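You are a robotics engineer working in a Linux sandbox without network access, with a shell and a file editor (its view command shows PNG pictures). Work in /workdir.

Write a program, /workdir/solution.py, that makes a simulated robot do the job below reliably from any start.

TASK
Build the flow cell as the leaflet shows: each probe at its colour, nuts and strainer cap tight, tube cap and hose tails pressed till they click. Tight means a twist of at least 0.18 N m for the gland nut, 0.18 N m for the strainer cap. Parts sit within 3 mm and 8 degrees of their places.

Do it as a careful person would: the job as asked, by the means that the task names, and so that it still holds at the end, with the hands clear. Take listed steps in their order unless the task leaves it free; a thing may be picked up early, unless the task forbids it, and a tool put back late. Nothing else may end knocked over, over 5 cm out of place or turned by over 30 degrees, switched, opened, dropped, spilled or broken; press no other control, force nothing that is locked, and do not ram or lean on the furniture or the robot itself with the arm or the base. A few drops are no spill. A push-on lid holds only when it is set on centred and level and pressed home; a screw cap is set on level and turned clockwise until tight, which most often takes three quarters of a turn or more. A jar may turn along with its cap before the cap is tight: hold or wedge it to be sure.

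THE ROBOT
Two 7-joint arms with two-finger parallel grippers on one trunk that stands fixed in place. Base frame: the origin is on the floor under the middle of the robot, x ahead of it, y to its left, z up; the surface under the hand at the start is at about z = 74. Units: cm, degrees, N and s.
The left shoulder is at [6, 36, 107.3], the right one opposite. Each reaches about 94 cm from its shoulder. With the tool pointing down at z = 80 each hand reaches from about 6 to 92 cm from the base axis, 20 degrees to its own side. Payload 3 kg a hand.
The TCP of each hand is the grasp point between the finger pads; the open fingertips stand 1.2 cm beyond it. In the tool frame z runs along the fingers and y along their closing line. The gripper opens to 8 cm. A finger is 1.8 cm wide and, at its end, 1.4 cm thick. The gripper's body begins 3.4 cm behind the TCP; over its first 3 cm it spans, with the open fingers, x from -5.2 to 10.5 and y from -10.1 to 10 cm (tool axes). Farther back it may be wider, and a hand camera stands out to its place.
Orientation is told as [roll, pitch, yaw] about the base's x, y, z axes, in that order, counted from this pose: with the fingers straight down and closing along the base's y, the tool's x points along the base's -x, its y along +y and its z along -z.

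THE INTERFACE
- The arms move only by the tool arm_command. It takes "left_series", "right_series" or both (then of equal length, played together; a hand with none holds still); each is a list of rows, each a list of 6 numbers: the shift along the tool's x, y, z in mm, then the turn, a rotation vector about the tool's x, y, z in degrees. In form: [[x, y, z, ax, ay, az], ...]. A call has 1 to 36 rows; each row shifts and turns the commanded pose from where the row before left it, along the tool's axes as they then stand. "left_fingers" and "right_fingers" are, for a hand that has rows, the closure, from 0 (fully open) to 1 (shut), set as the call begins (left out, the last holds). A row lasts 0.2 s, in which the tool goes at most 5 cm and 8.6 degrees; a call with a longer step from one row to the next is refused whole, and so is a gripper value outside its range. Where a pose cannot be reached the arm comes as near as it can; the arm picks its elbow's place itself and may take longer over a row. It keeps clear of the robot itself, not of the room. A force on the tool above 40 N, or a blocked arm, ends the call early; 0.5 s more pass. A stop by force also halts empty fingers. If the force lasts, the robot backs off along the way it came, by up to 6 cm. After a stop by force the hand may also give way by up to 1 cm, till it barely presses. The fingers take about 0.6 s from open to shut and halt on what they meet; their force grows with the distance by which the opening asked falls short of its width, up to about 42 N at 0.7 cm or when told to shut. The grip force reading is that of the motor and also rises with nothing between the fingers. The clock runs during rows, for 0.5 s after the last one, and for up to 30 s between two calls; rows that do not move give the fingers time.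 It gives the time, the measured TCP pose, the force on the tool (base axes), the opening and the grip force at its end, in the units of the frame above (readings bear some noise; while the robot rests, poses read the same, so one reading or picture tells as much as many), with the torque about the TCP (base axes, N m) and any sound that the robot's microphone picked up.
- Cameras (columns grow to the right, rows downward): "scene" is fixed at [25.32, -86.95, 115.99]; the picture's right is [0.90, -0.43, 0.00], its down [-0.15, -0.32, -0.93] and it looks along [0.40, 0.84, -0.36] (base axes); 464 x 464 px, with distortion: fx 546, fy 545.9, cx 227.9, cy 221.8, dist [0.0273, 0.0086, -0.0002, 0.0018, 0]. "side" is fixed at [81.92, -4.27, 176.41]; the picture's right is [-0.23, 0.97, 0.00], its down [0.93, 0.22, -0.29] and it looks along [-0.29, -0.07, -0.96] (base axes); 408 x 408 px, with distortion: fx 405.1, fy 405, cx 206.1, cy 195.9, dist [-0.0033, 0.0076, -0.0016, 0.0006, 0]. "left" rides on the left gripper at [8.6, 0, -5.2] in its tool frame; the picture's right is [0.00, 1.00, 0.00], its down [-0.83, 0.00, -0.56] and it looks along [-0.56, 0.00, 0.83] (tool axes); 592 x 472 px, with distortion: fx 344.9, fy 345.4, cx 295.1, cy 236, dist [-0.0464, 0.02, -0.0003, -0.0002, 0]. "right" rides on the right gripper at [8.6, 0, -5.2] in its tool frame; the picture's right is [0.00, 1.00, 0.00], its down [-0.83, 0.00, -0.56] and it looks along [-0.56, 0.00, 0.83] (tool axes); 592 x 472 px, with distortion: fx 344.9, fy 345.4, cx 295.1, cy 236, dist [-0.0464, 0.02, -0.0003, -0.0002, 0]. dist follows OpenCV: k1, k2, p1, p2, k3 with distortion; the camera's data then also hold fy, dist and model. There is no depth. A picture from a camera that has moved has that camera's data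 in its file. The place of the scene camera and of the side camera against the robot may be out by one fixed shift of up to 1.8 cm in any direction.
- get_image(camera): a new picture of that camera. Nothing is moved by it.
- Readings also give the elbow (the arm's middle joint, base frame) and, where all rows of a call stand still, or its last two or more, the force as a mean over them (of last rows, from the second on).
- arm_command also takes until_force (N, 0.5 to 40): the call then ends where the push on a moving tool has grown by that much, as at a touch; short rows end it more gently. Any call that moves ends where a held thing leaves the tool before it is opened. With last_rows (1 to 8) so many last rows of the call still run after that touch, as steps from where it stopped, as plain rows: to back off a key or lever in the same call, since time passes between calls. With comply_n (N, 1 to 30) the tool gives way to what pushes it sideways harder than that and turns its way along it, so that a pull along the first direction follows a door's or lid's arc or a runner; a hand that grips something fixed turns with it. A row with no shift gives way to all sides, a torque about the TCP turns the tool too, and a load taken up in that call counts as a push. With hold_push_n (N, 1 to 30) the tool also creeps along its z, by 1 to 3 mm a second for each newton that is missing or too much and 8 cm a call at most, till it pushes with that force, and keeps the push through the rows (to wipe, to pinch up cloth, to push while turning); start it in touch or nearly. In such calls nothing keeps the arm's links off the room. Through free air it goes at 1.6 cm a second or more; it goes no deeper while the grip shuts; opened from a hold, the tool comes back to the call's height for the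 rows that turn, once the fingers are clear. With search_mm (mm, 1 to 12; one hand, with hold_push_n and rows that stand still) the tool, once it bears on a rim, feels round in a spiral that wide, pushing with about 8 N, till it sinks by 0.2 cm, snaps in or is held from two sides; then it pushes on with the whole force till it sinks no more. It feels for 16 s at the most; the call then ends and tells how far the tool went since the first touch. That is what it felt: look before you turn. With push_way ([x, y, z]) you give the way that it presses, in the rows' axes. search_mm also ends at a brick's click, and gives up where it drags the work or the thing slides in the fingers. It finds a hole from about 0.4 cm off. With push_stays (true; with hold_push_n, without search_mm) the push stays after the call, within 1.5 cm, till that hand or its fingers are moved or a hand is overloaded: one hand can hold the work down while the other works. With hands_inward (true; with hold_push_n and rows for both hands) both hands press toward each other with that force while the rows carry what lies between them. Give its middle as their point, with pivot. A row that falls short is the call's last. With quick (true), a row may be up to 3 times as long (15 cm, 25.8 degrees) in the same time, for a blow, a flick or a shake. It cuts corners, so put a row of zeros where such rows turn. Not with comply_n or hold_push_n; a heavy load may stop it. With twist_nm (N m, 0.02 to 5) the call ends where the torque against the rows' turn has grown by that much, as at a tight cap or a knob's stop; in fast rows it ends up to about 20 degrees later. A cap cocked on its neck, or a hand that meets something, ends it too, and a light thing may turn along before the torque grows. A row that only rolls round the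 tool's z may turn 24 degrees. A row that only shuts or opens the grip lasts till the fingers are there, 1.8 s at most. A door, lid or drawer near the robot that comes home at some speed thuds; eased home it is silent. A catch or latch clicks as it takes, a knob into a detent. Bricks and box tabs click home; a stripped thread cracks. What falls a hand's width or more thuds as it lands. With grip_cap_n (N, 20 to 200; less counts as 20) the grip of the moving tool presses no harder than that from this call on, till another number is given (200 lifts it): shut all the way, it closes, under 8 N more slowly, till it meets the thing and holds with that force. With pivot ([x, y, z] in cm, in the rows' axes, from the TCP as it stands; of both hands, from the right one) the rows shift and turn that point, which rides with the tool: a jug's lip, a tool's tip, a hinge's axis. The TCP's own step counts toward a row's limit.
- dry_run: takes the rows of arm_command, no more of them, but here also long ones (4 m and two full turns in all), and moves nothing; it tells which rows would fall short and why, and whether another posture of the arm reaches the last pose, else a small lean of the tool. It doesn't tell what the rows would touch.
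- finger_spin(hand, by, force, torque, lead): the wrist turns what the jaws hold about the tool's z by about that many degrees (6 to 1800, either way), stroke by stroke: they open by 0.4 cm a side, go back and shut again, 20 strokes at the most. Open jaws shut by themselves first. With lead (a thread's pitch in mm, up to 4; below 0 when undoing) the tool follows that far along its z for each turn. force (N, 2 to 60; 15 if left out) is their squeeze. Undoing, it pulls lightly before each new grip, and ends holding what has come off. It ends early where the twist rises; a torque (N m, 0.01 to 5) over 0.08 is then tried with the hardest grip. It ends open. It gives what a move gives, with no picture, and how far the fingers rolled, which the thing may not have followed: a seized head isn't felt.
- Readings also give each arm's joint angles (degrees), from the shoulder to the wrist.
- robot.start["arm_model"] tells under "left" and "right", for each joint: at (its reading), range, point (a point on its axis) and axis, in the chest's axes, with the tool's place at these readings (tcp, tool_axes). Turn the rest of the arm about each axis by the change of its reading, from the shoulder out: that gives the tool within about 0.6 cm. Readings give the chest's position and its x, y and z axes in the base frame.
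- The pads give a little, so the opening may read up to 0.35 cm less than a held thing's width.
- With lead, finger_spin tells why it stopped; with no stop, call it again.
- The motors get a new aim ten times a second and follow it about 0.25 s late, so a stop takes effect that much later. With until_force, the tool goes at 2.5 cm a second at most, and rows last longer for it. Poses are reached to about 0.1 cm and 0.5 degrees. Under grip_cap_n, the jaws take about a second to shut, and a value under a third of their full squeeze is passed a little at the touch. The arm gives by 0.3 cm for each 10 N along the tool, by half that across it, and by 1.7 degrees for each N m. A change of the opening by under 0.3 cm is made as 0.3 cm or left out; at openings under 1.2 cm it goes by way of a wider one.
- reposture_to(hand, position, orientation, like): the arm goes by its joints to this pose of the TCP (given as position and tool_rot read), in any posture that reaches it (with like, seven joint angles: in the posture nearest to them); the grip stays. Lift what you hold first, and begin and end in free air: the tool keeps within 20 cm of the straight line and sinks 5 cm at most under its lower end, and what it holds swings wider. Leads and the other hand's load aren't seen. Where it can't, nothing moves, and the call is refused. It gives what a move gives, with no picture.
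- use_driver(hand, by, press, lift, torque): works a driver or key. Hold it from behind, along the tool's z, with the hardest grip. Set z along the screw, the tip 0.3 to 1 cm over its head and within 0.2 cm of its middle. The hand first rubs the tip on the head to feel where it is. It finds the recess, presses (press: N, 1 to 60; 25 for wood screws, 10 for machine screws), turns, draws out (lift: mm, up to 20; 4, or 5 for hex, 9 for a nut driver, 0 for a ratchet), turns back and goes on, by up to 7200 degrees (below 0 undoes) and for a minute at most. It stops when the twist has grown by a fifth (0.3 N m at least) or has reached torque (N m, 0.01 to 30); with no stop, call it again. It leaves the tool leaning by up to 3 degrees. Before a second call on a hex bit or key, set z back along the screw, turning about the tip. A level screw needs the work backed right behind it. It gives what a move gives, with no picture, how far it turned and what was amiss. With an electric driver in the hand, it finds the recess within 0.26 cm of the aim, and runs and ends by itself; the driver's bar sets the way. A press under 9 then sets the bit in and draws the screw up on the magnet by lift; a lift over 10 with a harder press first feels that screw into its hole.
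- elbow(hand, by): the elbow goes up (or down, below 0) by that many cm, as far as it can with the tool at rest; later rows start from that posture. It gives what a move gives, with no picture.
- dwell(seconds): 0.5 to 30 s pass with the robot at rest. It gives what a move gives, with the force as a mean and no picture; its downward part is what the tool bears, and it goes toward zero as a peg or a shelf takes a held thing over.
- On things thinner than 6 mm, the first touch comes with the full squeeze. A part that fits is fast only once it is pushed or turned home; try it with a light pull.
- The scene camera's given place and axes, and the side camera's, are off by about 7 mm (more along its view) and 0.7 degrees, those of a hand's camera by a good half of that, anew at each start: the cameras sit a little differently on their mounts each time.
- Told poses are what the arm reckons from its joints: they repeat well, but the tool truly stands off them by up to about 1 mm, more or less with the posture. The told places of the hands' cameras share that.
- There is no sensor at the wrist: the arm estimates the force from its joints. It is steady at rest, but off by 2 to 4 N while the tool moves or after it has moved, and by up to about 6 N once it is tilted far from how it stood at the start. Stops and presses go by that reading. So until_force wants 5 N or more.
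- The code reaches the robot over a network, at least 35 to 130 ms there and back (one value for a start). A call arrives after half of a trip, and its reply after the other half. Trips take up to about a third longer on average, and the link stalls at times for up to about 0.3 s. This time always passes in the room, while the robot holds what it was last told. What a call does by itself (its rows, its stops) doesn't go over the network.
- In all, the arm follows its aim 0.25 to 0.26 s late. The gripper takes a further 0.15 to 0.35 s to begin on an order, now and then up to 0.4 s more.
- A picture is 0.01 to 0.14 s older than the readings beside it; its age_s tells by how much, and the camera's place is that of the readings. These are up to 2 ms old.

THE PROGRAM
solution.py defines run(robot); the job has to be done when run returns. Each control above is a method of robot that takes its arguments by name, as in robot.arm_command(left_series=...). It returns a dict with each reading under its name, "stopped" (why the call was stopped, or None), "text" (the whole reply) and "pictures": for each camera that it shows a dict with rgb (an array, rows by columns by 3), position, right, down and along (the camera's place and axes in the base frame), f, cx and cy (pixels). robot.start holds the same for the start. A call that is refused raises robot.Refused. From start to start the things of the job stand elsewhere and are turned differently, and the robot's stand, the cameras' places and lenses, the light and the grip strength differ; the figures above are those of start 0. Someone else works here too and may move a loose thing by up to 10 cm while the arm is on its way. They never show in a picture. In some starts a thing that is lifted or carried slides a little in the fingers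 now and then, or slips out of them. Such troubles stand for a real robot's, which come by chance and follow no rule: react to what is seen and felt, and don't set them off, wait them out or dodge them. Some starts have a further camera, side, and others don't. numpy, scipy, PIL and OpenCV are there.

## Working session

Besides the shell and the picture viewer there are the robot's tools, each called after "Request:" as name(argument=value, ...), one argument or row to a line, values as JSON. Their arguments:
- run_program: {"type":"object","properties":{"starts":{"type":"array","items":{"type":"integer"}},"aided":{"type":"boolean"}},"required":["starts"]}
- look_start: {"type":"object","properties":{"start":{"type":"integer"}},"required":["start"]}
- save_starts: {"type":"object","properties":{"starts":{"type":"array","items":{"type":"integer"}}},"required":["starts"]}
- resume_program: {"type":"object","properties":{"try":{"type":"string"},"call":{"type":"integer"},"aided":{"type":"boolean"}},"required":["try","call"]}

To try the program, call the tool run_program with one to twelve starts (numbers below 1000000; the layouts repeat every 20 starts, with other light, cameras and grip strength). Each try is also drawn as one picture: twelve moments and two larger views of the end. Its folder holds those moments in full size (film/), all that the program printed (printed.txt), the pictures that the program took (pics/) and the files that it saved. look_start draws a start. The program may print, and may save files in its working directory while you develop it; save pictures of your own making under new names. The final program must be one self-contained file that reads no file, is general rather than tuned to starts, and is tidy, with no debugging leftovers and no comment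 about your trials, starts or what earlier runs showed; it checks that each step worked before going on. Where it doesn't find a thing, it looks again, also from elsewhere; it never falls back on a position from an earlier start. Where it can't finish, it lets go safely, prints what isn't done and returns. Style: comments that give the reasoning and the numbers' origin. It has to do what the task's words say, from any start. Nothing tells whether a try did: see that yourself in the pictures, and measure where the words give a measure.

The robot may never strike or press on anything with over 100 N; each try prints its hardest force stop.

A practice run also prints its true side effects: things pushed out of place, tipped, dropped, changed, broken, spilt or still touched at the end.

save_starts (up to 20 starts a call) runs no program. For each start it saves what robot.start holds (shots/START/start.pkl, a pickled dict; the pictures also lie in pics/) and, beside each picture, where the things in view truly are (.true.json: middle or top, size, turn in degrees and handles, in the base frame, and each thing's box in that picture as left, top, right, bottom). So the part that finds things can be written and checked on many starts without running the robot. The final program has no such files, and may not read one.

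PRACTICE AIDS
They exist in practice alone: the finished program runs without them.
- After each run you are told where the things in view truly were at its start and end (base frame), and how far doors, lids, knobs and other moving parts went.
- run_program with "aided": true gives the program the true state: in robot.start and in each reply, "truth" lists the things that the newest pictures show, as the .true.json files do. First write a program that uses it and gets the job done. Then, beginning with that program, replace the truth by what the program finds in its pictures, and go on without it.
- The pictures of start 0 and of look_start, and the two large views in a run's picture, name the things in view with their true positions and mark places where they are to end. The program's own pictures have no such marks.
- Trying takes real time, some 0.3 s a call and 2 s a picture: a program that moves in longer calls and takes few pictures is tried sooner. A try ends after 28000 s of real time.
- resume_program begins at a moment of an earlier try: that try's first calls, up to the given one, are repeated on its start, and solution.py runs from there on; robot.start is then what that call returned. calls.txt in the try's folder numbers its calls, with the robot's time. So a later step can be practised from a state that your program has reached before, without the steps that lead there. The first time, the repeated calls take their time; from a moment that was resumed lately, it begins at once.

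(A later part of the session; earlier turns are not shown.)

```bash
cd /workdir; cat src/10_head.py src/60_arm.py
```

```text
"""Builds the flow cell in the order of its leaflet.

All lengths are cm. A pose is a 4 x 4 matrix. The hand cameras find the things
by fitting outlines of their known shapes to edges in the pictures; a height
map of the bench tells which grasps are free; touch finishes each insertion.
The sizes of the parts, the block and the hand were measured from pictures.
"""
from collections import Counter
from copy import copy
from dataclasses import dataclass, field, replace
from functools import lru_cache, partial
from itertools import chain, groupby, permutations, product

import cv2
import numpy as np
from scipy.spatial.transform import Rotation

TABLE = 74.0
X, Y, Z = np.eye(3)
SIDE = {"left": 1, "right": -1}
FINGERS_DOWN = np.diag([-1.0, 1.0, -1.0])


class Failed(Exception):
    """A step did not work. The message says what was seen or felt; near is where a part may now be."""

    def __init__(self, message, near=None):
        super().__init__(message)
        self.near = near


# ---------------------------------------------------------------- geometry

def first(entry):
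    return entry[0]


def norm(v):
    return float(np.linalg.norm(v))


def unit(v):
    v = np.asarray(v, float)
    return v / np.maximum(np.linalg.norm(v, axis=-1, keepdims=True), 1e-9)


def turn(axis, degrees=1.0):
    return Rotation.from_rotvec(np.multiply(axis, degrees), degrees=True).as_matrix()


def frame(place=(0, 0, 0), axes=np.eye(3)):
    pose = np.eye(4)
    pose[:3, :3], pose[:3, 3] = axes, place
    return pose


def flat(x, y, yaw, z=0.0):
    return frame((x, y, z), turn(Z, yaw))


def shifted(pose, by):
    return frame(pose[:3, 3] + by, pose[:3, :3])


def raised(pose, by):
    return shifted(pose, by * Z)


def inverse(pose):
    return frame(-pose[:3, :3].T @ pose[:3, 3], pose[:3, :3].T)


def moved(pose, points):
    return np.asarray(points, float) @ pose[:3, :3].T + pose[:3, 3]


def along(foot, axis):
    """The pose of a round part: its z runs from the foot up its axis."""
    axis = unit(axis)
    across = unit(np.cross(Z if abs(axis[2]) < 0.7 else Y, axis))
    return frame(foot, np.column_stack([across, np.cross(axis, across), axis]))


def angle_between(a, b):
    return float(np.degrees(np.arccos(np.clip(unit(a) @ unit(b), -1, 1))))


def bearing(v):
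    return float(np.degrees(np.arctan2(v[1], v[0])))


def wrapped(degrees):
    return (degrees + 180) % 360 - 180


def grid(*ranges):
    return np.stack(np.meshgrid(*ranges, indexing="ij"), -1).reshape(-1, len(ranges))


def spaced(low, high, step):
    return np.linspace(low, high, int(round((high - low) / step)) + 1)


# ------------------------------------------------------------ hands and arms

TRAVEL = 87.3         # an empty hand travels above this: the finished cell is 86 high
CARRY = 78.7          # a part is carried low, so that it would not fall far; a loose cap is 77.7 high
GIVE = 0.015          # cm by which the arm yields sideways to a newton
# An arm waits far enough out that joint 2 is well off zero; there, joints 1 and 3 would line up.
HOME, HOME_JOINTS = np.array([63, 57, 98]), [-20, 15, 0, 113, 0, 52, -20]


@lru_cache(4096)
def tool_axes(yaw, lean):
    """The fingers always close along a level line. A positive lean raises the camera's side."""
    return turn(Z, yaw) @ turn(Y, lean) @ FINGERS_DOWN


def yaw_and_lean(tool):
    return np.degrees([np.arctan2(-tool[0, 1], tool[1, 1]), np.arctan2(tool[2, 0], -tool[2, 2])])


def overhang(lean):
    """How far the lowest corner of a finger (1.2 long, 1.8 wide) is below the TCP."""
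    return 1.2 * np.cos(np.radians(lean)) + 0.9 * abs(np.sin(np.radians(lean)))


def shell(low, high, step):
    """Points on the faces of a box."""
    points = grid(*(spaced(a, b, step) for a, b in zip(low, high)))
    return points[((points == low) | (points == high)).any(1)]


def hand_body():
    """The hand without its fingers, in the tool frame; the housing thickens toward the wrist."""
    housing = shell((-2.1, -10.2, -10), (2.1, 10.2, -3.4), 1.05)
    housing[:, 0] *= 1 + 0.08 * (-3.4 - housing[:, 2])
    wrist = [ring(z * Z, 4.6, 1, 1.5)[0] for z in spaced(-26, -10, 2)]
    return np.vstack([housing, *wrist,
                      shell((-5.2, -1.6, -8), (-2.7, 1.6, -4), 0.8),        # box opposite the camera
                      shell((7.5, -1.7, -8), (10.9, 1.7, -4.6), 0.85),      # camera
                      shell((2.5, -1.2, -9.5), (7.5, 1.2, -7.3), 1.2)])     # its strut


HAND_BODY = hand_body()
WRIST_BALL = 6.5 * unit(shell((-1, -1, -1), (1, 1, 1), 0.4))


@lru_cache(64)
def finger_points(gap):
    """A finger is 1.45 thick at its tip and 3 at its root."""
    finger = shell((-0.9, 0, -3.3), (0.9, 1.45, 1.2), 0.45)
    finger[:, 1] = gap / 2 + finger[:, 1] * (1 + 0.24 * (1.2 - finger[:, 2]))
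    return np.vstack([finger, finger * (1, -1, 1)])


def endwise(held):
    """Whether the pads bear on a held part's ends; otherwise they bear on its sides."""
    return abs(held.axis[1]) > 0.7


def contact(held):
    """The width of a held part between the pads, and the length along which they touch it."""
    if endwise(held):
        radius = held.kind.drums[0][2]
        touched = float(np.clip(1.2 + radius - held.middle[2], 0, 2 * radius))
        return held.kind.length * (touched > 0), touched
    heights = np.arange(0.025, held.kind.length, 0.05)
    x, _, z = (held.at(0) + heights[:, None] * held.axis).T
    heights = heights[(abs(x) < 0.9) & (z > -0.65) & (z < 1.2)]
    radii = np.array([max(radius for low, high, radius, _ in held.kind.drums if low <= height <= high)
                      for height in heights] + [0])
    return 2 * radii.max(), 0.05 * np.sum(radii[:-1] == radii.max())


def viewpoint(point, distance, yaw, lean):
    """The tool pose that has a point at this distance, a little above the picture's middle."""
    axes = tool_axes(yaw, lean)
    return frame(point - axes @ moved(TOLD_MOUNT, distance * unit((0, -0.1, 1))), axes)


class Arm:
    """One arm: its readings, its motions and its camera."""

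    def __init__(self, robot, name, readings):
        self.robot, self.name, self.side, self.readings = robot, name, SIDE[name], readings
        self.shoulder = np.array([6, 36 * self.side, 107.3])
        self.home = frame(HOME * (1, self.side, 1), tool_axes(0, 0))
        self.mount = TOLD_MOUNT
        self.offset = np.zeros(3)    # makes both arms agree on where the block is
        self.bias = np.zeros(3)      # of the position reading against the camera's exact place
        self.aim = self.pose         # the commanded pose, to which all rows are added
        self.held = None             # the part in the fingers, in the tool frame
        self.held_gap = 0.0
        self.setbacks = 0            # how many steps have failed since it was gripped
        self.heard = ""
        self.mishaps = []            # poses in which something went wrong
        self.wound_up = False        # a joint has run into its limit

    def read(self, what):
        return np.array(self.readings[f"{self.name}_{what}"], float)

    @property
    def pose(self):
        axes = Rotation.from_euler("xyz", self.read("tool_rot"), degrees=True).as_matrix() @ FINGERS_DOWN
        return frame(self.read("position") - self.bias + self.offset, axes)

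    @property
    def gap(self):
        return float(self.read("finger_gap"))

    @property
    def parked(self):
        return norm((self.aim - self.home)[:3, 3]) < 2

    def posture(self, tool):
        """With the elbow up: the wrist centre, its distance from the shoulder, its roll and its bend.

        From arm_model: upper arm 32.7, forearm 39.3; the wrist centre lies 20.7 behind the TCP
        and 8.8 to the side of the tool's axis from which the forearm comes.
        """
        pointing = tool[:3, 2]
        hub = wrist = tool[:3, 3] - 20.7 * pointing
        for _ in range(3):
            span = norm(wrist - self.shoulder)
            line = (wrist - self.shoulder) / span
            droop = np.arccos(min(1, (39.3 ** 2 + span ** 2 - 32.7 ** 2) / (2 * 39.3 * span)))
            forearm = np.cos(droop) * line - np.sin(droop) * unit(Z - line[2] * line)
            out = unit(forearm - (forearm @ pointing) * pointing)
            wrist = hub - 8.8 * out
        roll = np.degrees(np.arctan2(-out @ tool[:3, 1], -out @ tool[:3, 0]))
        bend = angle_between(forearm, pointing) * np.sign(out[:2] @ line[:2])
        return wrist, norm(wrist - self.shoulder), wrapped(self.side * roll + 45) - 45, bend

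    def strain(self, tool):
        """What a pose costs the arm; infinite if it, or the way down to it, is out of reach.

        The arm is straight at 72; joint 7 rolls from -209 to 119; a nearly straight wrist
        makes the joints whirl; and the other hand waits beyond y = 30. A pose like one
        that has failed costs more, so that the next attempt is made another way.
        """
        cost = 1.5 * sum(norm((tool - pose)[:2, 3]) < 3 and norm((tool - pose)[:3, :3]) < 0.8
                         for pose in self.mishaps)
        for pose in (tool, raised(tool, max(0, 95 - tool[2, 3]))):
            _, span, roll, bend = self.posture(pose)
            if span > 70.7 or bend < 14 or not -195 < roll < 105 or self.side * pose[1, 3] < -30:
                return np.inf
            cost += max(0, span - 66) / 8 + max(0, 30 - bend) / 24 + abs(roll + 20) / 400
        return cost + 0.5 * self.parked

    def within_reach(self, tool):
        """The pose, drawn toward the shoulder as far as need be."""
        while self.posture(tool)[1] > 70.7:
            tool = shifted(tool, unit((self.shoulder - tool[:3, 3]) * (1, 1, 0)))
        return tool

    def in_passing(self, tool):
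        """A pose on the way, set more upright where the wrist would be nearly straight."""
        yaw, lean = yaw_and_lean(tool)
        while self.posture(tool)[3] < 40 and abs(lean) > 3:
            lean *= 0.85
            tool = frame(tool[:3, 3], tool_axes(yaw, lean))
        return self.within_reach(tool)

    def unwrapped_yaw(self, tool):
        """The tool's yaw counted so that going from one to another keeps joint 7 in its range."""
        yaw = yaw_and_lean(tool)[0]
        about = bearing(tool[:3, 3] - self.shoulder) + self.side * self.posture(tool)[2]
        return about + wrapped(yaw - about)

    def send(self, rows, gap=None, **options):
        """Plays rows; returns why they were stopped, if they were."""
        if gap is not None:
            options[f"{self.name}_fingers"] = float(np.clip(1 - gap / 8, 0, 1))
        for start in range(0, len(rows), 36):
            series = np.array(rows[start:start + 36], float).tolist()
            reply = self.robot.arm_command(**{f"{self.name}_series": series}, **options)
            self.readings.update(reply)
            self.heard += str(reply.get("heard", ""))
            stopped = reply["stopped"] or ("out of reach" if "out of reach" in reply["text"] else None)
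            if stopped:
                self.aim = self.pose
                break
        if self.held and self.gap < self.held_gap - 0.45:
            raise self.slip()
        return stopped

    def slip(self):
        """The fingers have shut further: the part is gone, or it has slid and hangs by a thinner place."""
        held, self.held = self.held, None
        self.follow([], still=4)
        if self.gap < 0.3:
            return Failed(f"the {held.kind.name} slipped out of the {self.name} hand", near=self.aim[:3, 3])
        lower = (held.carried(frame(-slide * self.aim[2, :3])) for slide in spaced(0, 4, 0.1))
        held = next((part for part in lower if 0 < contact(part)[0] < self.gap + 0.35), held)
        self.held, self.held_gap = replace(held, fit=None), self.gap
        return Failed(f"the {held.kind.name} slid in the {self.name} hand")

    def follow(self, poses, step=4.6, still=0, **options):
        rows = []
        for pose in poses:
            shift = pose[:3, 3] - self.aim[:3, 3]
            spin = Rotation.from_matrix(self.aim[:3, :3].T @ pose[:3, :3]).as_rotvec(degrees=True)
            count = int(max(norm(shift) / step, norm(spin) / 8.5)) + 1
            rows += [[*(10 * shift / count @ self.aim[:3, :3] @ turn(spin, k / count)), *spin / count]
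                     for k in range(count)]
            self.aim = pose
        return self.send(rows + [[0] * 6] * still, **options)

    def go(self, *poses, **options):
        """A move through free air."""
        stopped = self.follow(poses, **options)
        if stopped == "out of reach":
            stopped = self.follow(poses[-1:], **options)
        if stopped == "out of reach":
            self.wound_up = True
            self.mishaps.append(poses[-1])
            raise Failed(f"the {self.name} hand does not reach its pose")
        if stopped:
            self.follow([], still=2)     # time for emptied fingers to shut, so that a slip shows
            raise Failed(f"the {self.name} hand was stopped on its way ({stopped})", near=self.aim[:3, 3])

    def lifted(self, tool, prisms):
        """The pose raised until the hand is 1 above all things within 1.5; its load may slide down by 1 more."""
        points = moved(tool, np.vstack([HAND_BODY, finger_points(2.0)]))
        if self.held:
            points = np.vstack([points, moved(tool, self.held.skin()) - Z])
        tops = np.where(distances(points, prisms) < 1.5, prisms[:, -1] + 1, CARRY if self.held else TRAVEL)
        return raised(tool, max(0, (tops.max(1) - points[:, 2]).max()))

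    def travel(self, goal, prisms, **options):
        """Straight up, over, and straight down; a goal close by is approached directly."""
        if self.wound_up:
            self.park(prisms)
        ends = [(*self.lifted(pose, prisms)[:3, 3], self.unwrapped_yaw(pose), yaw_and_lean(pose)[1])
                for pose in (self.aim, goal)]
        change = np.subtract(*ends)
        if norm(goal[:2, 3] - self.aim[:2, 3]) > 2 or norm(change[3:]) > 12:
            count = int(max(norm(change[:3]) / 4.2, norm(change[3:]) / 8.3)) + 2
            way = [self.lifted(frame(point[:3], tool_axes(*point[3:])), prisms)
                   for point in np.linspace(*ends, count)]
            way[1:-1] = [self.lifted(self.in_passing(pose), prisms) for pose in way[1:-1]]
            # The arm cuts corners, so it rises a step early and comes down a step late.
            heights = [pose[2, 3] for pose in way]
            way = [raised(pose, max(heights[max(0, k - 1):k + 2]) - heights[k]) for k, pose in enumerate(way)]
            if way[0][2, 3] > self.aim[2, 3] + 0.3:
                self.go(way[0])
            if way[-1][2, 3] < goal[2, 3] + 0.3:
                return self.go(*way[1:-1], goal, **options)
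            self.go(*way[1:], gap=options.get("gap"))
        return self.go(goal, **options)

    def park(self, prisms):
        """Goes home, and there puts the elbow back up: the reach is reckoned for that posture."""
        if self.parked and not self.wound_up:
            return
        self.wound_up = False
        try:
            self.travel(self.home, prisms)
        except Failed:
            if not self.wound_up:
                raise
            # A move by the joints may sink 5 below its lower end.
            self.follow([raised(self.aim, max(0, HOME[2] - self.aim[2, 3]))])
        if self.wound_up or abs(self.read("joint angles") - HOME_JOINTS).max() > 35:
            self.wound_up = False
            try:
                reply = self.robot.reposture_to(hand=self.name, position=self.home[:3, 3].tolist(),
                                                orientation=[0, 0, 0], like=HOME_JOINTS)
            except self.robot.Refused:
                reply = self.robot.elbow(hand=self.name, by=10)
            self.readings.update(reply)
            self.aim = self.pose

    def look(self):
        """A picture. Its camera's place has no noise, so it also tells where the tool really is."""
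        picture = self.robot.get_image(camera=self.name)["pictures"][self.name]
        view = View(picture, self.mount, self.gap, self.offset)
        self.bias = self.bias + 0.3 * (self.pose - view.tool)[:3, 3]
        self.aim = view.tool
        return view

    def grip(self, held):
        """Shuts the fingers; the opening tells whether the part is between them."""
        width = contact(held)[0]
        self.follow([], still=1, gap=0, grip_cap_n=20 if held.kind in DELICATE else 200)
        if self.gap > width + 0.2:
            self.follow([], still=3)
        # The pads give by up to 0.35.
        if not width - 0.35 < self.gap < width + 0.2:
            message = f"the fingers shut to {self.gap:.1f} cm, but the {held.kind.name} is {width:.1f} wide"
            self.release(max(width, self.gap) + 0.7)
            raise Failed(message, near=self.aim[:3, 3])
        self.held, self.held_gap, self.setbacks = held, self.gap, 0

    def release(self, gap):
        self.held = None
        self.follow([], still=1, gap=gap)

    def lower(self, goal, step, force=8):
        """A guarded move; returns how far short of the goal a touch ended it."""
        self.follow([goal], step, until_force=force)
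        return norm((self.aim - goal)[:3, 3])

    def feel_in(self):
        """Lets a part that bears on a rim feel its way into the opening."""
        self.follow([], still=3, hold_push_n=10, search_mm=3, push_way=(-self.aim[2, :3]).tolist())
        self.aim = self.pose

    def press(self):
        """Pushes down, some 4 N more at each step, until it clicks or nears the 40 N limit.

        The arm bends outward under the load. That would jam the part, so each step also
        gives way to the sideways force.
        """
        unloaded = self.read("ft_force")
        for _ in range(16):
            force = self.read("ft_force") - unloaded
            if self.clicked or force[2] > 33:
                break
            if self.follow([shifted(self.aim, GIVE * force * (1, 1, 0) - 0.2 * Z)], still=1):
                break
        self.follow([self.pose], still=1)

    @property
    def clicked(self):
        return "snap" in self.heard or "click" in self.heard

    def roll(self, degrees, step=24, lead=0.0, **options):
        """Rolls the tool, clockwise if positive, and advances it by lead for each turn."""
        count = int(abs(degrees) / step) + 1
        advance = lead * degrees / 360
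        self.aim = self.aim @ frame(advance * Z, turn(Z, degrees))
        return self.send([[0, 0, 10 * advance / count, 0, 0, degrees / count]] * count, **options)
```

```bash
cd /workdir; cat src/50_map.py src/70_plan.py
```

```text
# ------------------------------------------------------- what is on the bench

def corners(low, high):
    return grid(*zip(low, high)).astype(float)


def prism(pose, x, y, half_x, half_y, top, radius=0.0):
    """An obstacle: a rounded rectangle, solid from its top down.

    A hand that is clear of such shapes can always rise straight up and come straight down.
    """
    return (*moved(pose, (x, y, 0))[:2], *pose[:2, 0], half_x, half_y, radius, top)


def part_prisms(part):
    level, steep = norm(part.axis[:2]), abs(part.axis[2])
    prisms = []
    for low, high, radius, _ in part.kind.drums:
        pose = flat(*part.at((low + high) / 2)[:2], bearing(part.axis))
        half, top = level * (high - low) / 2, max(part.at(low)[2], part.at(high)[2]) + level * radius
        prisms.append(prism(pose, 0, 0, half, 0, top, radius) if steep > 0.7
                      else prism(pose, 0, 0, half + steep * radius, radius, top))
    return prisms


def distances(points, prisms):
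    """How far each point lies beside each prism."""
    x, y, cos, sin, half_x, half_y, radius, _ = prisms.T
    x, y = points[:, :1] - x, points[:, 1:2] - y
    return np.maximum(np.hypot(np.maximum(abs(x * cos + y * sin) - half_x, 0),
                               np.maximum(abs(y * cos - x * sin) - half_y, 0)) - radius, 0)


def room(points, margins, prisms):
    """The least clearance of the points, in units of their margins (sideways, upward)."""
    middle = points.mean(0, keepdims=True)
    prisms = prisms[(distances(middle, prisms)[0] < np.linalg.norm((points - middle)[:, :2], axis=1).max() + 3)
                    & (prisms[:, -1] > points[:, 2].min() - 1.5)]
    above = np.maximum(points[:, 2:] - prisms[:, -1], 0)
    return float(np.hypot(distances(points, prisms) / margins[0], above / margins[1]).min(initial=3.0))


@dataclass
class Bench:
    block: np.ndarray = None
    leaflet: np.ndarray = None
    trays: dict = field(default_factory=dict)
    loose: list = field(default_factory=list)
    fitted: dict = field(default_factory=dict)     # the part in each seat

    @staticmethod
    def covers(point):
        return 36 < point[0] < 92 and abs(point[1]) < 72

    def floor_at(self, point):
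        """The height of whatever a part would rest on here."""
        x, y, _ = moved(inverse(self.block), point)
        for (*centre, top), _, outer in PORTS.values():
            if norm(np.subtract(centre, (x, y))) < outer + 0.4:
                return top
        if abs(x) < PLATE[0] and abs(y) < PLATE[1]:
            return BAR[1][2] if BAR[0][1] < y < BAR[1][1] else PLATE[2]
        on_tray = any((abs(moved(inverse(tray), point)[:2]) < TRAY[:2]).all() for tray in self.trays.values())
        return TRAY_FLOOR if on_tray else TABLE

    def open_area(self, view, on_block=False):
        """Where a picture can show a loose part: the leaflet and the labels have parts' colours."""
        area = view.free.copy()
        behind = LEAFLET[[1, 3]] * (1, 1, 0) + TABLE * Z
        view.paint(area, moved(self.leaflet, np.vstack([LEAFLET, behind])), 0)
        if not on_block:
            view.paint(area, moved(self.block, corners((*-PLATE[:2], TABLE), PLATE)), 0)
            view.paint(area, moved(self.block, corners(BAR[0], (*BAR[1][:2], 79.8))), 0)
        for part in self.fitted.values():
            view.paint(area, part.skin(None, 0.2), 0)
        return area

    def move_block(self, pose):
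        self.fitted = {seat: part.carried(pose @ inverse(self.block)) for seat, part in self.fitted.items()}
        self.block = pose

    def note(self, part):
        self.loose = [other for other in self.loose if not other.coincides(part)] + [part]

    def forget(self, part):
        same = [other for other in self.loose if other.kind is part.kind]
        nearest = min(same, key=lambda other: norm(other.middle - part.middle))
        self.loose.remove(nearest)
        return nearest

    def without(self, part):
        return replace(self, loose=[other for other in self.loose if other is not part])

    def obstacles(self):
        prisms = [prism(np.eye(4), 0, 0, 200, 200, TABLE)]
        if self.block is not None:
            prisms += [prism(self.block, 0, 0, *PLATE), prism(self.block, 0, 1, 14.1, 2.4, BAR[1][2])]
            prisms += [prism(self.block, x, y, 0, 0, top, outer) for (x, y, top), _, outer in PORTS.values()]
            for x in (-12, 12):     # a hose socket has a pedestal, and a duct to the bar
                prisms += [prism(self.block, x, -4, 1.35, 1.35, 76), prism(self.block, x, -2.2, 1, 0.8, 77.2)]
        if self.leaflet is not None:
            # A stair covers the slope; its steps are finer at the foot, where parts may roll.
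            stair = np.linspace(0, 1, 17)[:, None] ** 2 * LEAFLET_UP
            for low, high in zip(stair, stair[1:]):
                prisms.append(prism(self.leaflet, low[0] + 8, 0, 8.1, LEAFLET_HALF + 0.5, LEAFLET[0, 2] + high[2]))
        for side, tray in self.trays.items():
            prisms.append(prism(tray, 0, 0, *TRAY[:2], TRAY_FLOOR))
            for k in (1, -1):
                prisms += [prism(tray, k * (TRAY[0] + 0.1), 0, 0.15, TRAY[1] + 0.25, TRAY[2]),
                           prism(tray, 0, k * (TRAY[1] + 0.1), TRAY[0], 0.15, TRAY[2])]
            prisms += [prism(tray, x, y, 0, 0, top, outer) for x, y, top, _, outer in HOLDERS[side]]
        for part in (*self.loose, *self.fitted.values()):
            prisms += part_prisms(part)
        return np.float32(prisms)


# ---------------------------------------------------------------- planning

@dataclass(eq=False)
class Seat:
    """Where a part belongs. The heights are those of its foot."""
    kind: Kind
    port: object
    entry: float              # it meets the opening
    let_go: float             # it rests by itself
    home: float               # it is tight or has clicked
    sunk: float = -1.0        # so much of it is then hidden
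    mate: "Seat" = None       # the part that it goes on or into
    finish: str = ""          # "turn" or "click"
    visited: bool = False     # a part was lowered here, and nobody has looked since
    felt: bool = False        # a part was felt to go in
    turned: float = 0.0       # degrees by which it has been screwed on
    detours: int = 0          # parts moved or looked at again for its sake
    hopes: list = field(default_factory=list)     # where drags were to bring its part
    done: bool = False

    def __str__(self):
        port = f"probe port {self.port + 1}" if isinstance(self.port, int) else f"the {self.port} port"
        return f"the {self.kind.name} at {port}"

    def place(self, bench, height):
        """The point at this height on the line along which the part goes in."""
        if mate := bench.fitted.get(self.mate):
            return mate.at((height - mate.at(0)[2]) / mate.axis[2])
        return np.append(moved(bench.block, PORTS[self.port][0])[:2], height)

    def expected(self, bench):
        return Part(self.kind, frame(self.place(bench, self.home)), sunk=self.sunk)

    def settled(self, part):
        """The height of a part that is down is known better than a picture can tell it."""
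        return part.placed(raised(part.pose, self.home - part.at(0)[2]))


def leaflet_steps(colours):
    """The seats in the leaflet's order; colours are those of the three probe ports' labels."""
    seals = [Seat(SEAL, port, 79.8, 79.1, 79.1, 0.75) for port in range(3)]
    probes = [Seat(PROBES[colours[seal.port]], seal.port, 80.7, 76.45, 76.45, 4.25, seal) for seal in seals]
    probes.sort(key=lambda seat: KINDS.index(seat.kind))
    # A nut is let go 0.3 above its thread: any lower, and the palm would meet the probe.
    nuts = [Seat(NUT, probe.port, 85.35, 79.6, 78.9, mate=probe, finish="turn") for probe in probes]
    screen = Seat(SCREEN, "strainer", 79.6, 75.8, 75.8, 3.85)
    tube = Seat(TUBE, "sight", 78.78, 75.8, 75.8, 3.05)
    return [*seals, *probes, *nuts,
            screen, Seat(CAP, "strainer", 81.2, 78.93, 78.45, mate=screen, finish="turn"),
            tube, Seat(FLOAT, "sight", 85.4, 84.75, 78.4, mate=tube),
            Seat(LID, "sight", 85.4, 84.7, 84.45, mate=tube, finish="click"),
            *(Seat(TAIL, port, 77.2, 76.15, 76.0, 1.2, finish="click") for port in ("in", "out"))]


def seat_for(part, seats):
    return next((seat for seat in seats if seat.kind is part.kind and not seat.done), None)


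@dataclass
class Move:
    """A pose in which a hand takes a part or lets it go; the cost includes what has to follow."""
    cost: float = np.inf
    arm: Arm = None
    tool: np.ndarray = None
    gap: float = 0.0          # how wide the fingers stand open there
    held: Part = None
    part: Part = None
    stroke: np.ndarray = None     # of a hand that drags the part instead


# A plain grasp in free space costs about 1; each further step makes a mishap likelier.
HANDOVER, PUT_STANDING, PUT_LYING, PUT_INVERTED, PUT_ANYHOW = 7, 7, 20, 30, 45
YAWS = tuple(range(-180, 180, 15))
LEANS = (0, -12, 12, -24, 24)
# Low over the bench the camera (at -27) or the box opposite it (at 48) comes down to the fingertips.
LOW_LEANS = (-27, 48)
ALL_LEANS = (*LEANS, 36, 48)
HAND_SPAN = 15     # things farther than this from a part are clear of the hand that takes it
MEETING = np.array([61, 0, 99])     # where the hands meet; their cameras then clear the cell


def cheapest(*moves):
    return min(moves, key=lambda move: move.cost, default=Move())


def crowding(clearance):
    return clearance ** -2 if clearance > 0.35 else np.inf


def finger_crowding(tool, gap, prisms):
    return crowding(room(moved(tool, finger_points(round(gap, 1))), (0.3, 0.03), prisms))


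def best_pose(arm, tools, width, prisms, bound=np.inf, others=None):
    """The cheapest of these poses for fingers that open round something of this width.

    For a grasp, others are all obstacles but the part: none may come between it and a pad.
    The hand may then stand a little aside, as the pads push the part to their middle.
    """
    best, asides = Move(bound), (0,) if others is None else (0, -0.35, 0.35)
    for cost, tool in sorted(((arm.strain(tool), tool) for tool in tools), key=first):
        if cost + 0.5 >= best.cost:
            break
        body = np.vstack([moved(tool, HAND_BODY), arm.posture(tool)[0] + WRIST_BALL])
        cost += crowding(room(body, (0.9, 0.35), prisms))
        # Something tall between the camera and the fingers spoils the pictures.
        sight = np.linspace(moved(tool, 1.2 * Z), moved(tool, TOLD_MOUNT[:3, 3]), 10)[3:] + 1.5 * Z
        cost += 4 * max(0, 1 - room(sight, (1.0, 0.8), prisms))
        for aside, spare in [(aside, 1.2) for aside in asides] + [(0, 0.7)]:
            if cost + 0.25 < best.cost:
                pose, gap = tool @ frame(aside * Y), round(width + spare, 1) if width else 0.0
                total = cost + finger_crowding(pose, gap, prisms)
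                if total < best.cost and (others is None or finger_crowding(pose, width, others) < np.inf):
                    best = Move(total, arm, pose, gap)
    return best if best.arm else Move()


def hold(kind, angle, height, depth):
    """A part in the tool frame that is upright when the hand leans by this angle.

    At this height on it, its axis crosses the tool's, depth beyond the TCP.
    """
    axis = turn(Y, -angle) @ -Z
    return Part(kind, along(depth * Z - height * axis, axis))


def top_hold(kind, angle, tips):
    """A hold from above, with the fingers' lowest corner at this height on the part."""
    return hold(kind, angle, tips + overhang(angle) - 0.5 * np.cos(np.radians(angle)), 0.5)


def hold_angle(held):
    """The lean at which a held part is upright; one held by its ends counts as lying."""
    return 90.0 if endwise(held) else float(np.degrees(np.arctan2(held.axis[0], -held.axis[2])))


def hold_cost(held):
    """A short contact is unsure, and a collar within 0.2 of the pads would push the part out of them."""
    width, touched = contact(held)
    x, y, z = held.skin().T
    collar = (abs(y) > width / 2 + 0.1) & (abs(x) < 1.1) & (z > -0.85) & (z < 1.4)
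    return 0.3 / touched ** 2 if touched > 0.34 and not collar.any() else np.inf


def both_ways(part):
    return (part, part.reversed()) if part.kind.alike else (part,)


def carrying(held, height, point, yaw, lean):
    """The tool pose that brings this height on a held part to a point."""
    axes = tool_axes(yaw, lean)
    return frame(point - axes @ held.at(height), axes)


def grasps(part, floor):
    """The ways of taking a part: (cost, hold, yaws, lean). A lift keeps the tips off low things."""
    kind = part.kind

    def depth(height, lean, lift):
        centre = part.at(height)[2]
        tips = max(floor + 0.15, centre - 0.9) + lift
        return (tips + overhang(lean) - centre) / np.cos(np.radians(lean))

    for lift in (0, 0.3, 0.5, 0.7):
        if not part.lying:
            for lean in ALL_LEANS:
                held = (top_hold(kind, lean, kind.tips + lift) if part.upright
                        else top_hold(kind, lean, 0.6 * kind.length + lift).reversed())
                yield 2 * lift + abs(lean) / 20, held, YAWS, lean
            continue
        # A stubby part is best taken aslant, so that it can be stood up; any other crosswise.
        heights = (kind.length / 2 + spaced(0, 0.7, 0.35) if kind.stubby
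                   else (kind.across, 1, kind.length - 1))
        for angle, height in product((*range(-138, -41, 12), 63, *range(78, 139, 12)), heights):
            lean = angle - np.sign(angle) * angle_between(part.axis, Z)
            if LOW_LEANS[0] - 4 < lean < LOW_LEANS[1] + 4:
                held = hold(kind, angle, height, depth(height, lean, lift))
                cost = 2 * lift + abs(lean) / 40 + (not kind.stubby and height != kind.across)
                # Pads that meet it askew turn it square as they close.
                for askew in (0, -12, 12, -24, 24):
                    yield cost + abs(askew) / 4, held, [bearing(part.axis) + 180 * (angle > 0) + askew], lean
        # Where a wall leaves no room beside it, it can be moved by its ends.
        for lean, way, askew in product(ALL_LEANS, (Y, -Y), (0, -12, 12)) if kind.length < 6 and lift < 0.6 else ():
            held = Part(kind, along(depth(kind.length / 2, lean, lift) * Z - kind.length / 2 * way, way))
            yield 4 * lift + abs(lean) / 20 + abs(askew) / 4, held, [bearing(part.axis) - 90 * way[1] + askew], lean


def rests(held):
    """The ways of putting a held part down: (cost, lean, its tilt when it has come to rest).

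    It may be let go tilted by 0.6 of the angle at which it would tip over the other way.
    """
    if endwise(held):
        return [(PUT_LYING, 0, 90)]
    kind, ways = held.kind, []
    tipping = np.degrees(np.arctan2(kind.drums[0][2], kind.length / 2))
    inverted = PUT_STANDING if kind.alike else PUT_INVERTED if kind.stubby else np.inf
    for tilt, cost in ((0, PUT_STANDING), (90, PUT_LYING), (-90, PUT_LYING), (180, inverted)):
        exact = wrapped(hold_angle(held) - tilt)
        lean = float(np.clip(exact, *LOW_LEANS))
        limit = min(30, 0.6 * (90 - tipping if tilt % 180 else tipping))
        lowest = (held.skin() @ tool_axes(0, lean)[2]).min()
        if cost < np.inf and abs(exact - lean) <= limit and lowest < 0.5 - overhang(lean):
            ways.append((cost + 2 * abs(exact - lean) / limit, lean, tilt))
    return sorted(ways) or [(PUT_ANYHOW, 0, np.copysign(90, hold_angle(held)))]


def strokes(part):
    """The ways of shifting a part by the fingertips: (cost, start, stroke, the part then, what to keep clear of).

    They push it from behind. Where they do not fit there, they bear on its top and rub it along;
    it then rolls only half as far. A long part can also be swung round by an end.
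    """
    kind, skin = part.kind, part.skin()
    shares = (0.5, 0.15, 0.85) if part.lying and not kind.stubby else (0.5,)
    for heading, share in product(range(0, 360, 30), shares):
        way, point = turn(Z, heading)[:, 0], part.at(share * kind.length)
        offsets = (skin - point)[:, :2]
        behind = max(-offsets[abs(offsets @ np.cross(Z, way)[:2]) < 1.5] @ way[:2])
        top = max(skin[np.linalg.norm(offsets, axis=1) < kind.radius + 0.1, 2])
        for cost, back, height, gone, own in ((0, behind + 1.8, min(skin[:, 2]) + 0.5, 4, part_prisms(part)),
                                              (5, 0.45 * kind.radius, top - 0.35, 2, []), (8, 0, top - 0.3, 2, [])):
            lever = 2 * (point - part.middle)
            swing = bearing(lever + gone * way) - bearing(lever) if share != 0.5 else 0
            freed = part.carried(frame(point + gone * way, turn(Z, swing)) @ frame(-point))
            yield cost, np.append((point - back * way)[:2], height), 4 * way, freed, own


def meeting_pose(arm, spread):
    """The hands meet in a V of this angle, cameras outside; under 87 degrees they would touch."""
    return frame(MEETING, tool_axes(-90 * arm.side, -spread / 2))


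class Planner:
    """Finds the next move for a seat's part; with no seat, for a part that is only in the way."""

    def __init__(self, arms, bench, seat=None):
        self.arms, self.bench, self.seat, self.prisms = arms, bench, seat, bench.obstacles()
        self.onward_costs = {}

    def seating(self, arm, held, yaws=YAWS):
        """Into its seat; a part that is held too low is let go some way short of it."""
        seat, best = self.seat, Move()
        held = min(both_ways(held), key=lambda part: abs(hold_angle(part)))
        lean = hold_angle(held)
        for short in (0, 0.2, 0.4, 0.6) if abs(lean) < 32 else ():
            cost = 6 * short + abs(lean) / 20
            foot = seat.place(self.bench, seat.let_go + short * (seat.entry - seat.let_go))
            if cost + 0.5 < best.cost:
                tools = [carrying(held, 0, foot, yaw, lean) for yaw in yaws]
                move = best_pose(arm, tools, contact(held)[0], self.prisms, best.cost - cost)
                best = cheapest(best, replace(move, cost=move.cost + cost, held=held))
        return best

    def lane(self, start):
        """The places by which a part goes to its seat, so that a fall would do least harm.

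        From the block it would roll far; by the leaflet or the bench's edge it might get out of reach.
        """
        bench = self.bench
        goal = self.seat.place(bench, 0)
        here, there = moved(inverse(bench.block), [start, goal])[:, 0]

        def risk(route):
            stops = [start * (1, 1, 0), *route, goal]
            points = np.vstack([np.linspace(a, b, int(norm(b - a)) + 1) for a, b in zip(stops, stops[1:])])
            harmful = ((abs(moved(inverse(bench.block), points)[:, :2]) < PLATE[:2] + 1).all(1)
                       | (moved(inverse(bench.leaflet), points)[:, 0] > -7) | (points[:, 0] < 48))
            return len(points) + 5 * harmful.sum() + 5 * len(route)

        corner = np.clip(here, -PLATE[0] - 2, PLATE[0] + 2)
        return min([[], *(moved(bench.block, [(x, side * (PLATE[1] + 2.5), 0) for x in xs])
                          for side in (1, -1) for xs in ([there], [corner, there]))], key=risk)

    def taking(self, giver, held):
        """Over to the other hand, which takes the part by its top, clear of the giver's fingers."""
        taker, = (arm for arm in self.arms if arm is not giver)
        best = Move()
        for part, angle in product(both_ways(held), LEANS):
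            spread = (-hold_angle(part) - angle) % 360
            if not 87 <= spread <= 185 or endwise(part):
                continue
            giving, taking = meeting_pose(giver, spread), meeting_pose(taker, spread)
            for lift in spaced(0, 1, 0.125):
                new = top_hold(held.kind, angle, held.kind.tips + lift)
                tool = carrying(new, 0, moved(giving, part.at(0)), *yaw_and_lean(taking))
                fingers = moved(inverse(tool) @ giving, finger_points(2.0))
                if fingers[abs(fingers[:, 0]) < 1.3, 2].min(initial=9) > 1.2 + 0.3:
                    cost = HANDOVER + hold_cost(new)
                    if cost + 1 < best.cost:
                        cost += self.seating(taker, new).cost
                        best = cheapest(best, Move(cost, taker, tool, contact(new)[0] + 1.4, new, part))
                    break
        return best

    def onward_cost(self, arm, held):
        """The cost of going on from this hold, by whichever way."""
        key = arm, held.pose[:3, 2:].round(1).tobytes()
        if key not in self.onward_costs:
            self.onward_costs[key] = self.onward(arm, held).cost
        return self.onward_costs[key]

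    def onward(self, arm, held):
        """The seating or the handover that comes next, or a move with no arm to put the part down."""
        best = Move(rests(held)[0][0] + 4)
        if self.seat:
            best = cheapest(best, self.seating(arm, held))
        if self.seat and best.cost > HANDOVER:
            best = cheapest(best, self.taking(arm, held))
        return best

    def fetching(self, parts, arms, yaws=None):
        """The best grasp of any of these parts."""
        best = Move()
        surrounded = [(part, self.bench.without(part).obstacles()) for part in parts]
        for part, others in surrounded + [(part.reversed(), others) for part, others in surrounded
                                          if part.lying and part.kind.alike]:
            prisms = np.vstack([others, np.float32(part_prisms(part))])
            ways = sorted(grasps(part, self.bench.floor_at(part.middle)), key=first)
            for (cost, held, free_yaws, lean), arm in product(ways, arms):
                cost += hold_cost(held)
                least = cost + (HANDOVER if part.lying else 1)
                if least + 0.5 >= best.cost:
                    continue
                height = (0.5 * Z - held.at(0)) @ held.axis
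                tools = [carrying(held, height, part.at(height), yaw, lean)
                         for yaw in (yaws if yaws and not part.lying else free_yaws)]
                move = best_pose(arm, tools, contact(held)[0], prisms, best.cost - least, others)
                if move.arm:
                    cost += move.cost + self.onward_cost(arm, held)
                    best = cheapest(best, replace(move, cost=cost, held=held, part=part))
        return best

    def blockers(self, parts):
        """The loose parts round these, which cannot be taken; first those whose going would help."""
        def distance(other):
            return min(norm((other.middle - part.middle)[:2]) for part in parts)

        def cost_without(other):
            cost = Planner(self.arms, self.bench.without(other), self.seat).fetching(parts, self.arms).cost
            return min(cost, 2 * PUT_ANYHOW) + distance(other) - other.middle[2]

        if not Planner(self.arms, replace(self.bench, loose=parts), None).fetching(parts, self.arms).arm:
            return []
        return sorted((other for other in self.bench.loose if other not in parts and distance(other) < HAND_SPAN),
                      key=cost_without)

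    def shut_in(self, seats):
        """The loose parts for later seats that could hardly be taken once this seat is filled."""
        fitted = {**self.bench.fitted, self.seat: self.seat.expected(self.bench)}
        for part in self.bench.loose:
            if part.kind is not self.seat.kind and norm((part.middle - fitted[self.seat].middle)[:2]) < HAND_SPAN:
                later = Planner(self.arms, replace(self.bench, loose=[part], fitted=fitted), seat_for(part, seats))
                if later.fetching([part], self.arms).cost > PUT_LYING + 4:
                    yield part

    def free_spots(self, count):
        """Places on the table or in a tray that are far from everything, and from each other."""
        spots = grid(spaced(48, 72, 3), spaced(-45, 45, 3), [0])
        spots[:, 2] = [self.bench.floor_at(spot) for spot in spots]
        apart = np.where(self.prisms[:, -1] > spots[:, 2:] + 0.05, distances(spots, self.prisms), 10).min(1)
        scores = np.where((apart > 4) & (spots[:, 2] <= TRAY_FLOOR), np.minimum(apart, 10), -np.inf)
        return spots[peaks(scores - abs(spots[:, 1]) / 15, spots, count, 14)]

    def setting_down(self, arm, held):
        """Onto the bench, so that the next grasp of it is a good one."""
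        kind, best = held.kind, Move()
        for (_, lean, tilt), spot in product(rests(held), self.free_spots(5)):
            lowest = ((np.vstack([held.skin(), finger_points(2.0) + 0.1 * Z]) - held.middle)
                      @ tool_axes(0, lean)[2]).min()
            for yaws in np.split(np.array(YAWS), 4 if tilt % 180 else 1):
                tools = [carrying(held, kind.length / 2, spot - lowest * Z, yaw, lean) for yaw in yaws]
                move = best_pose(arm, tools, contact(held)[0], self.prisms, best.cost - 2)
                if move.arm:
                    axis = (unit(held.carried(move.tool).axis * (1, 1, 0) + 1e-6 * X) if tilt % 180
                            else -Z if tilt and not kind.alike else Z)
                    middle = spot + (kind.radius if tilt % 180 else kind.length / 2) * Z
                    part = Part(kind, along(middle - kind.length / 2 * axis, axis))
                    ahead = min(self.fetching([part], self.arms).cost, 2 * PUT_INVERTED)
                    best = cheapest(best, replace(move, cost=move.cost + ahead, held=held, part=part))
        return best

    def turning(self, height):
        """The arm and the range of yaws for the longest free stroke round the seat's axis."""
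        place, best = self.seat.place(self.bench, height), (0, None, 0, 0)
        for arm in self.arms:
            tools = sorted((frame(place, tool_axes(yaw, 0)) for yaw in range(-180, 180, 10)), key=arm.unwrapped_yaw)
            costs = [best_pose(arm, [tool], 2 * self.seat.kind.radius - 0.1, self.prisms).cost for tool in tools]
            for free, run in groupby(range(len(tools)), key=lambda k: costs[k] < 9):
                run = list(run)
                low, high = arm.unwrapped_yaw(tools[run[0]]), arm.unwrapped_yaw(tools[run[-1]])
                worth = (high - low) / (4 + np.mean([costs[k] for k in run])) if free and high - low > 35 else 0
                best = max(best, (worth, arm, low, high), key=first)
        return best[1:]

    def touching(self, point, leans, prisms):
        """Shut fingertips on a point; a leaning hand touches with their lower edge."""
        best = Move()
        for arm, lean in product(self.arms, leans):
            touch = np.array([-0.9 * np.sign(lean), 0, 1.2])
            tools = [frame(point - tool_axes(yaw, lean) @ touch, tool_axes(yaw, lean)) for yaw in YAWS]
            move = best_pose(arm, tools, 0, prisms, best.cost - abs(lean) / 8)
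            best = cheapest(best, replace(move, cost=move.cost + abs(lean) / 8))
        return best

    def pressing(self):
        top = self.bench.fitted[self.seat].at(self.seat.kind.length)[2]
        return self.touching(self.seat.place(self.bench, top + 0.1), LEANS, self.prisms)

    def dragging(self, part):
        """A stroke of the fingertips that brings a part from a wall into the open, and well within reach."""
        rest, moves = self.bench.without(part), []
        others = rest.obstacles()
        walls = others[others[:, -1] > part.skin()[:, 2].min() + 0.3]

        def plight(freed):
            apart = np.minimum(distances(freed.skin(), walls).min(1), 8)
            # A hand that points straight down reaches 78 from its shoulder.
            beyond = max(0, min(norm((freed.middle - arm.shoulder)[:2]) for arm in self.arms) - 78)
            in_vain = sum(norm(freed.middle - hope) < 0.5 for hope in self.seat.hopes)
            return 100 * np.mean(apart == 0) - 10 * apart.mean() + 5 * beyond + 20 * in_vain

        for cost, start, stroke, freed, own in sorted(
                ((cost + plight(freed), *how, freed, own) for cost, *how, freed, own in strokes(part)), key=first):
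            # The obstacles as the hand meets them along its way.
            swept = np.vstack([others - np.pad(gone * stroke[:2], (0, 6)) for gone in (0, 0.5, 1)] + own)
            move = self.touching(start, ALL_LEANS, swept) if room(start[None], (0.3, 0.03), swept) > 1 else Move()
            if move.arm:
                ahead = Planner(self.arms, replace(rest, loose=rest.loose + [freed]), self.seat)
                cost += move.cost + move.arm.strain(shifted(move.tool, stroke))
                cost += min(ahead.fetching([freed], self.arms).cost, 2 * PUT_ANYHOW)
                moves.append(replace(move, cost=cost, part=freed, stroke=stroke))
                if len(moves) == 5:
                    break
        return cheapest(*moves)

    def viewpoints(self, point, distance, count, leans):
        """An arm, and poses from which its camera sees a point from different sides."""
        def outlook(arm):
            tools = [viewpoint(point, distance, yaw, lean) for yaw in YAWS for lean in leans]
            costs = np.array([arm.strain(arm.lifted(tool, self.prisms)) for tool in tools])
            sides = np.array([tool[:3, 1] for tool in tools])
            picked = peaks(-costs, sides, count, 1.2)     # a chord of 1.2 is some 75 degrees
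            return sum(costs[picked]) + 10 * (count - len(picked)), arm, [tools[k] for k in picked]

        _, arm, tools = min(map(outlook, self.arms), key=first)
        return arm, [arm.lifted(tool, self.prisms) for tool in sorted(tools, key=arm.unwrapped_yaw)]
```

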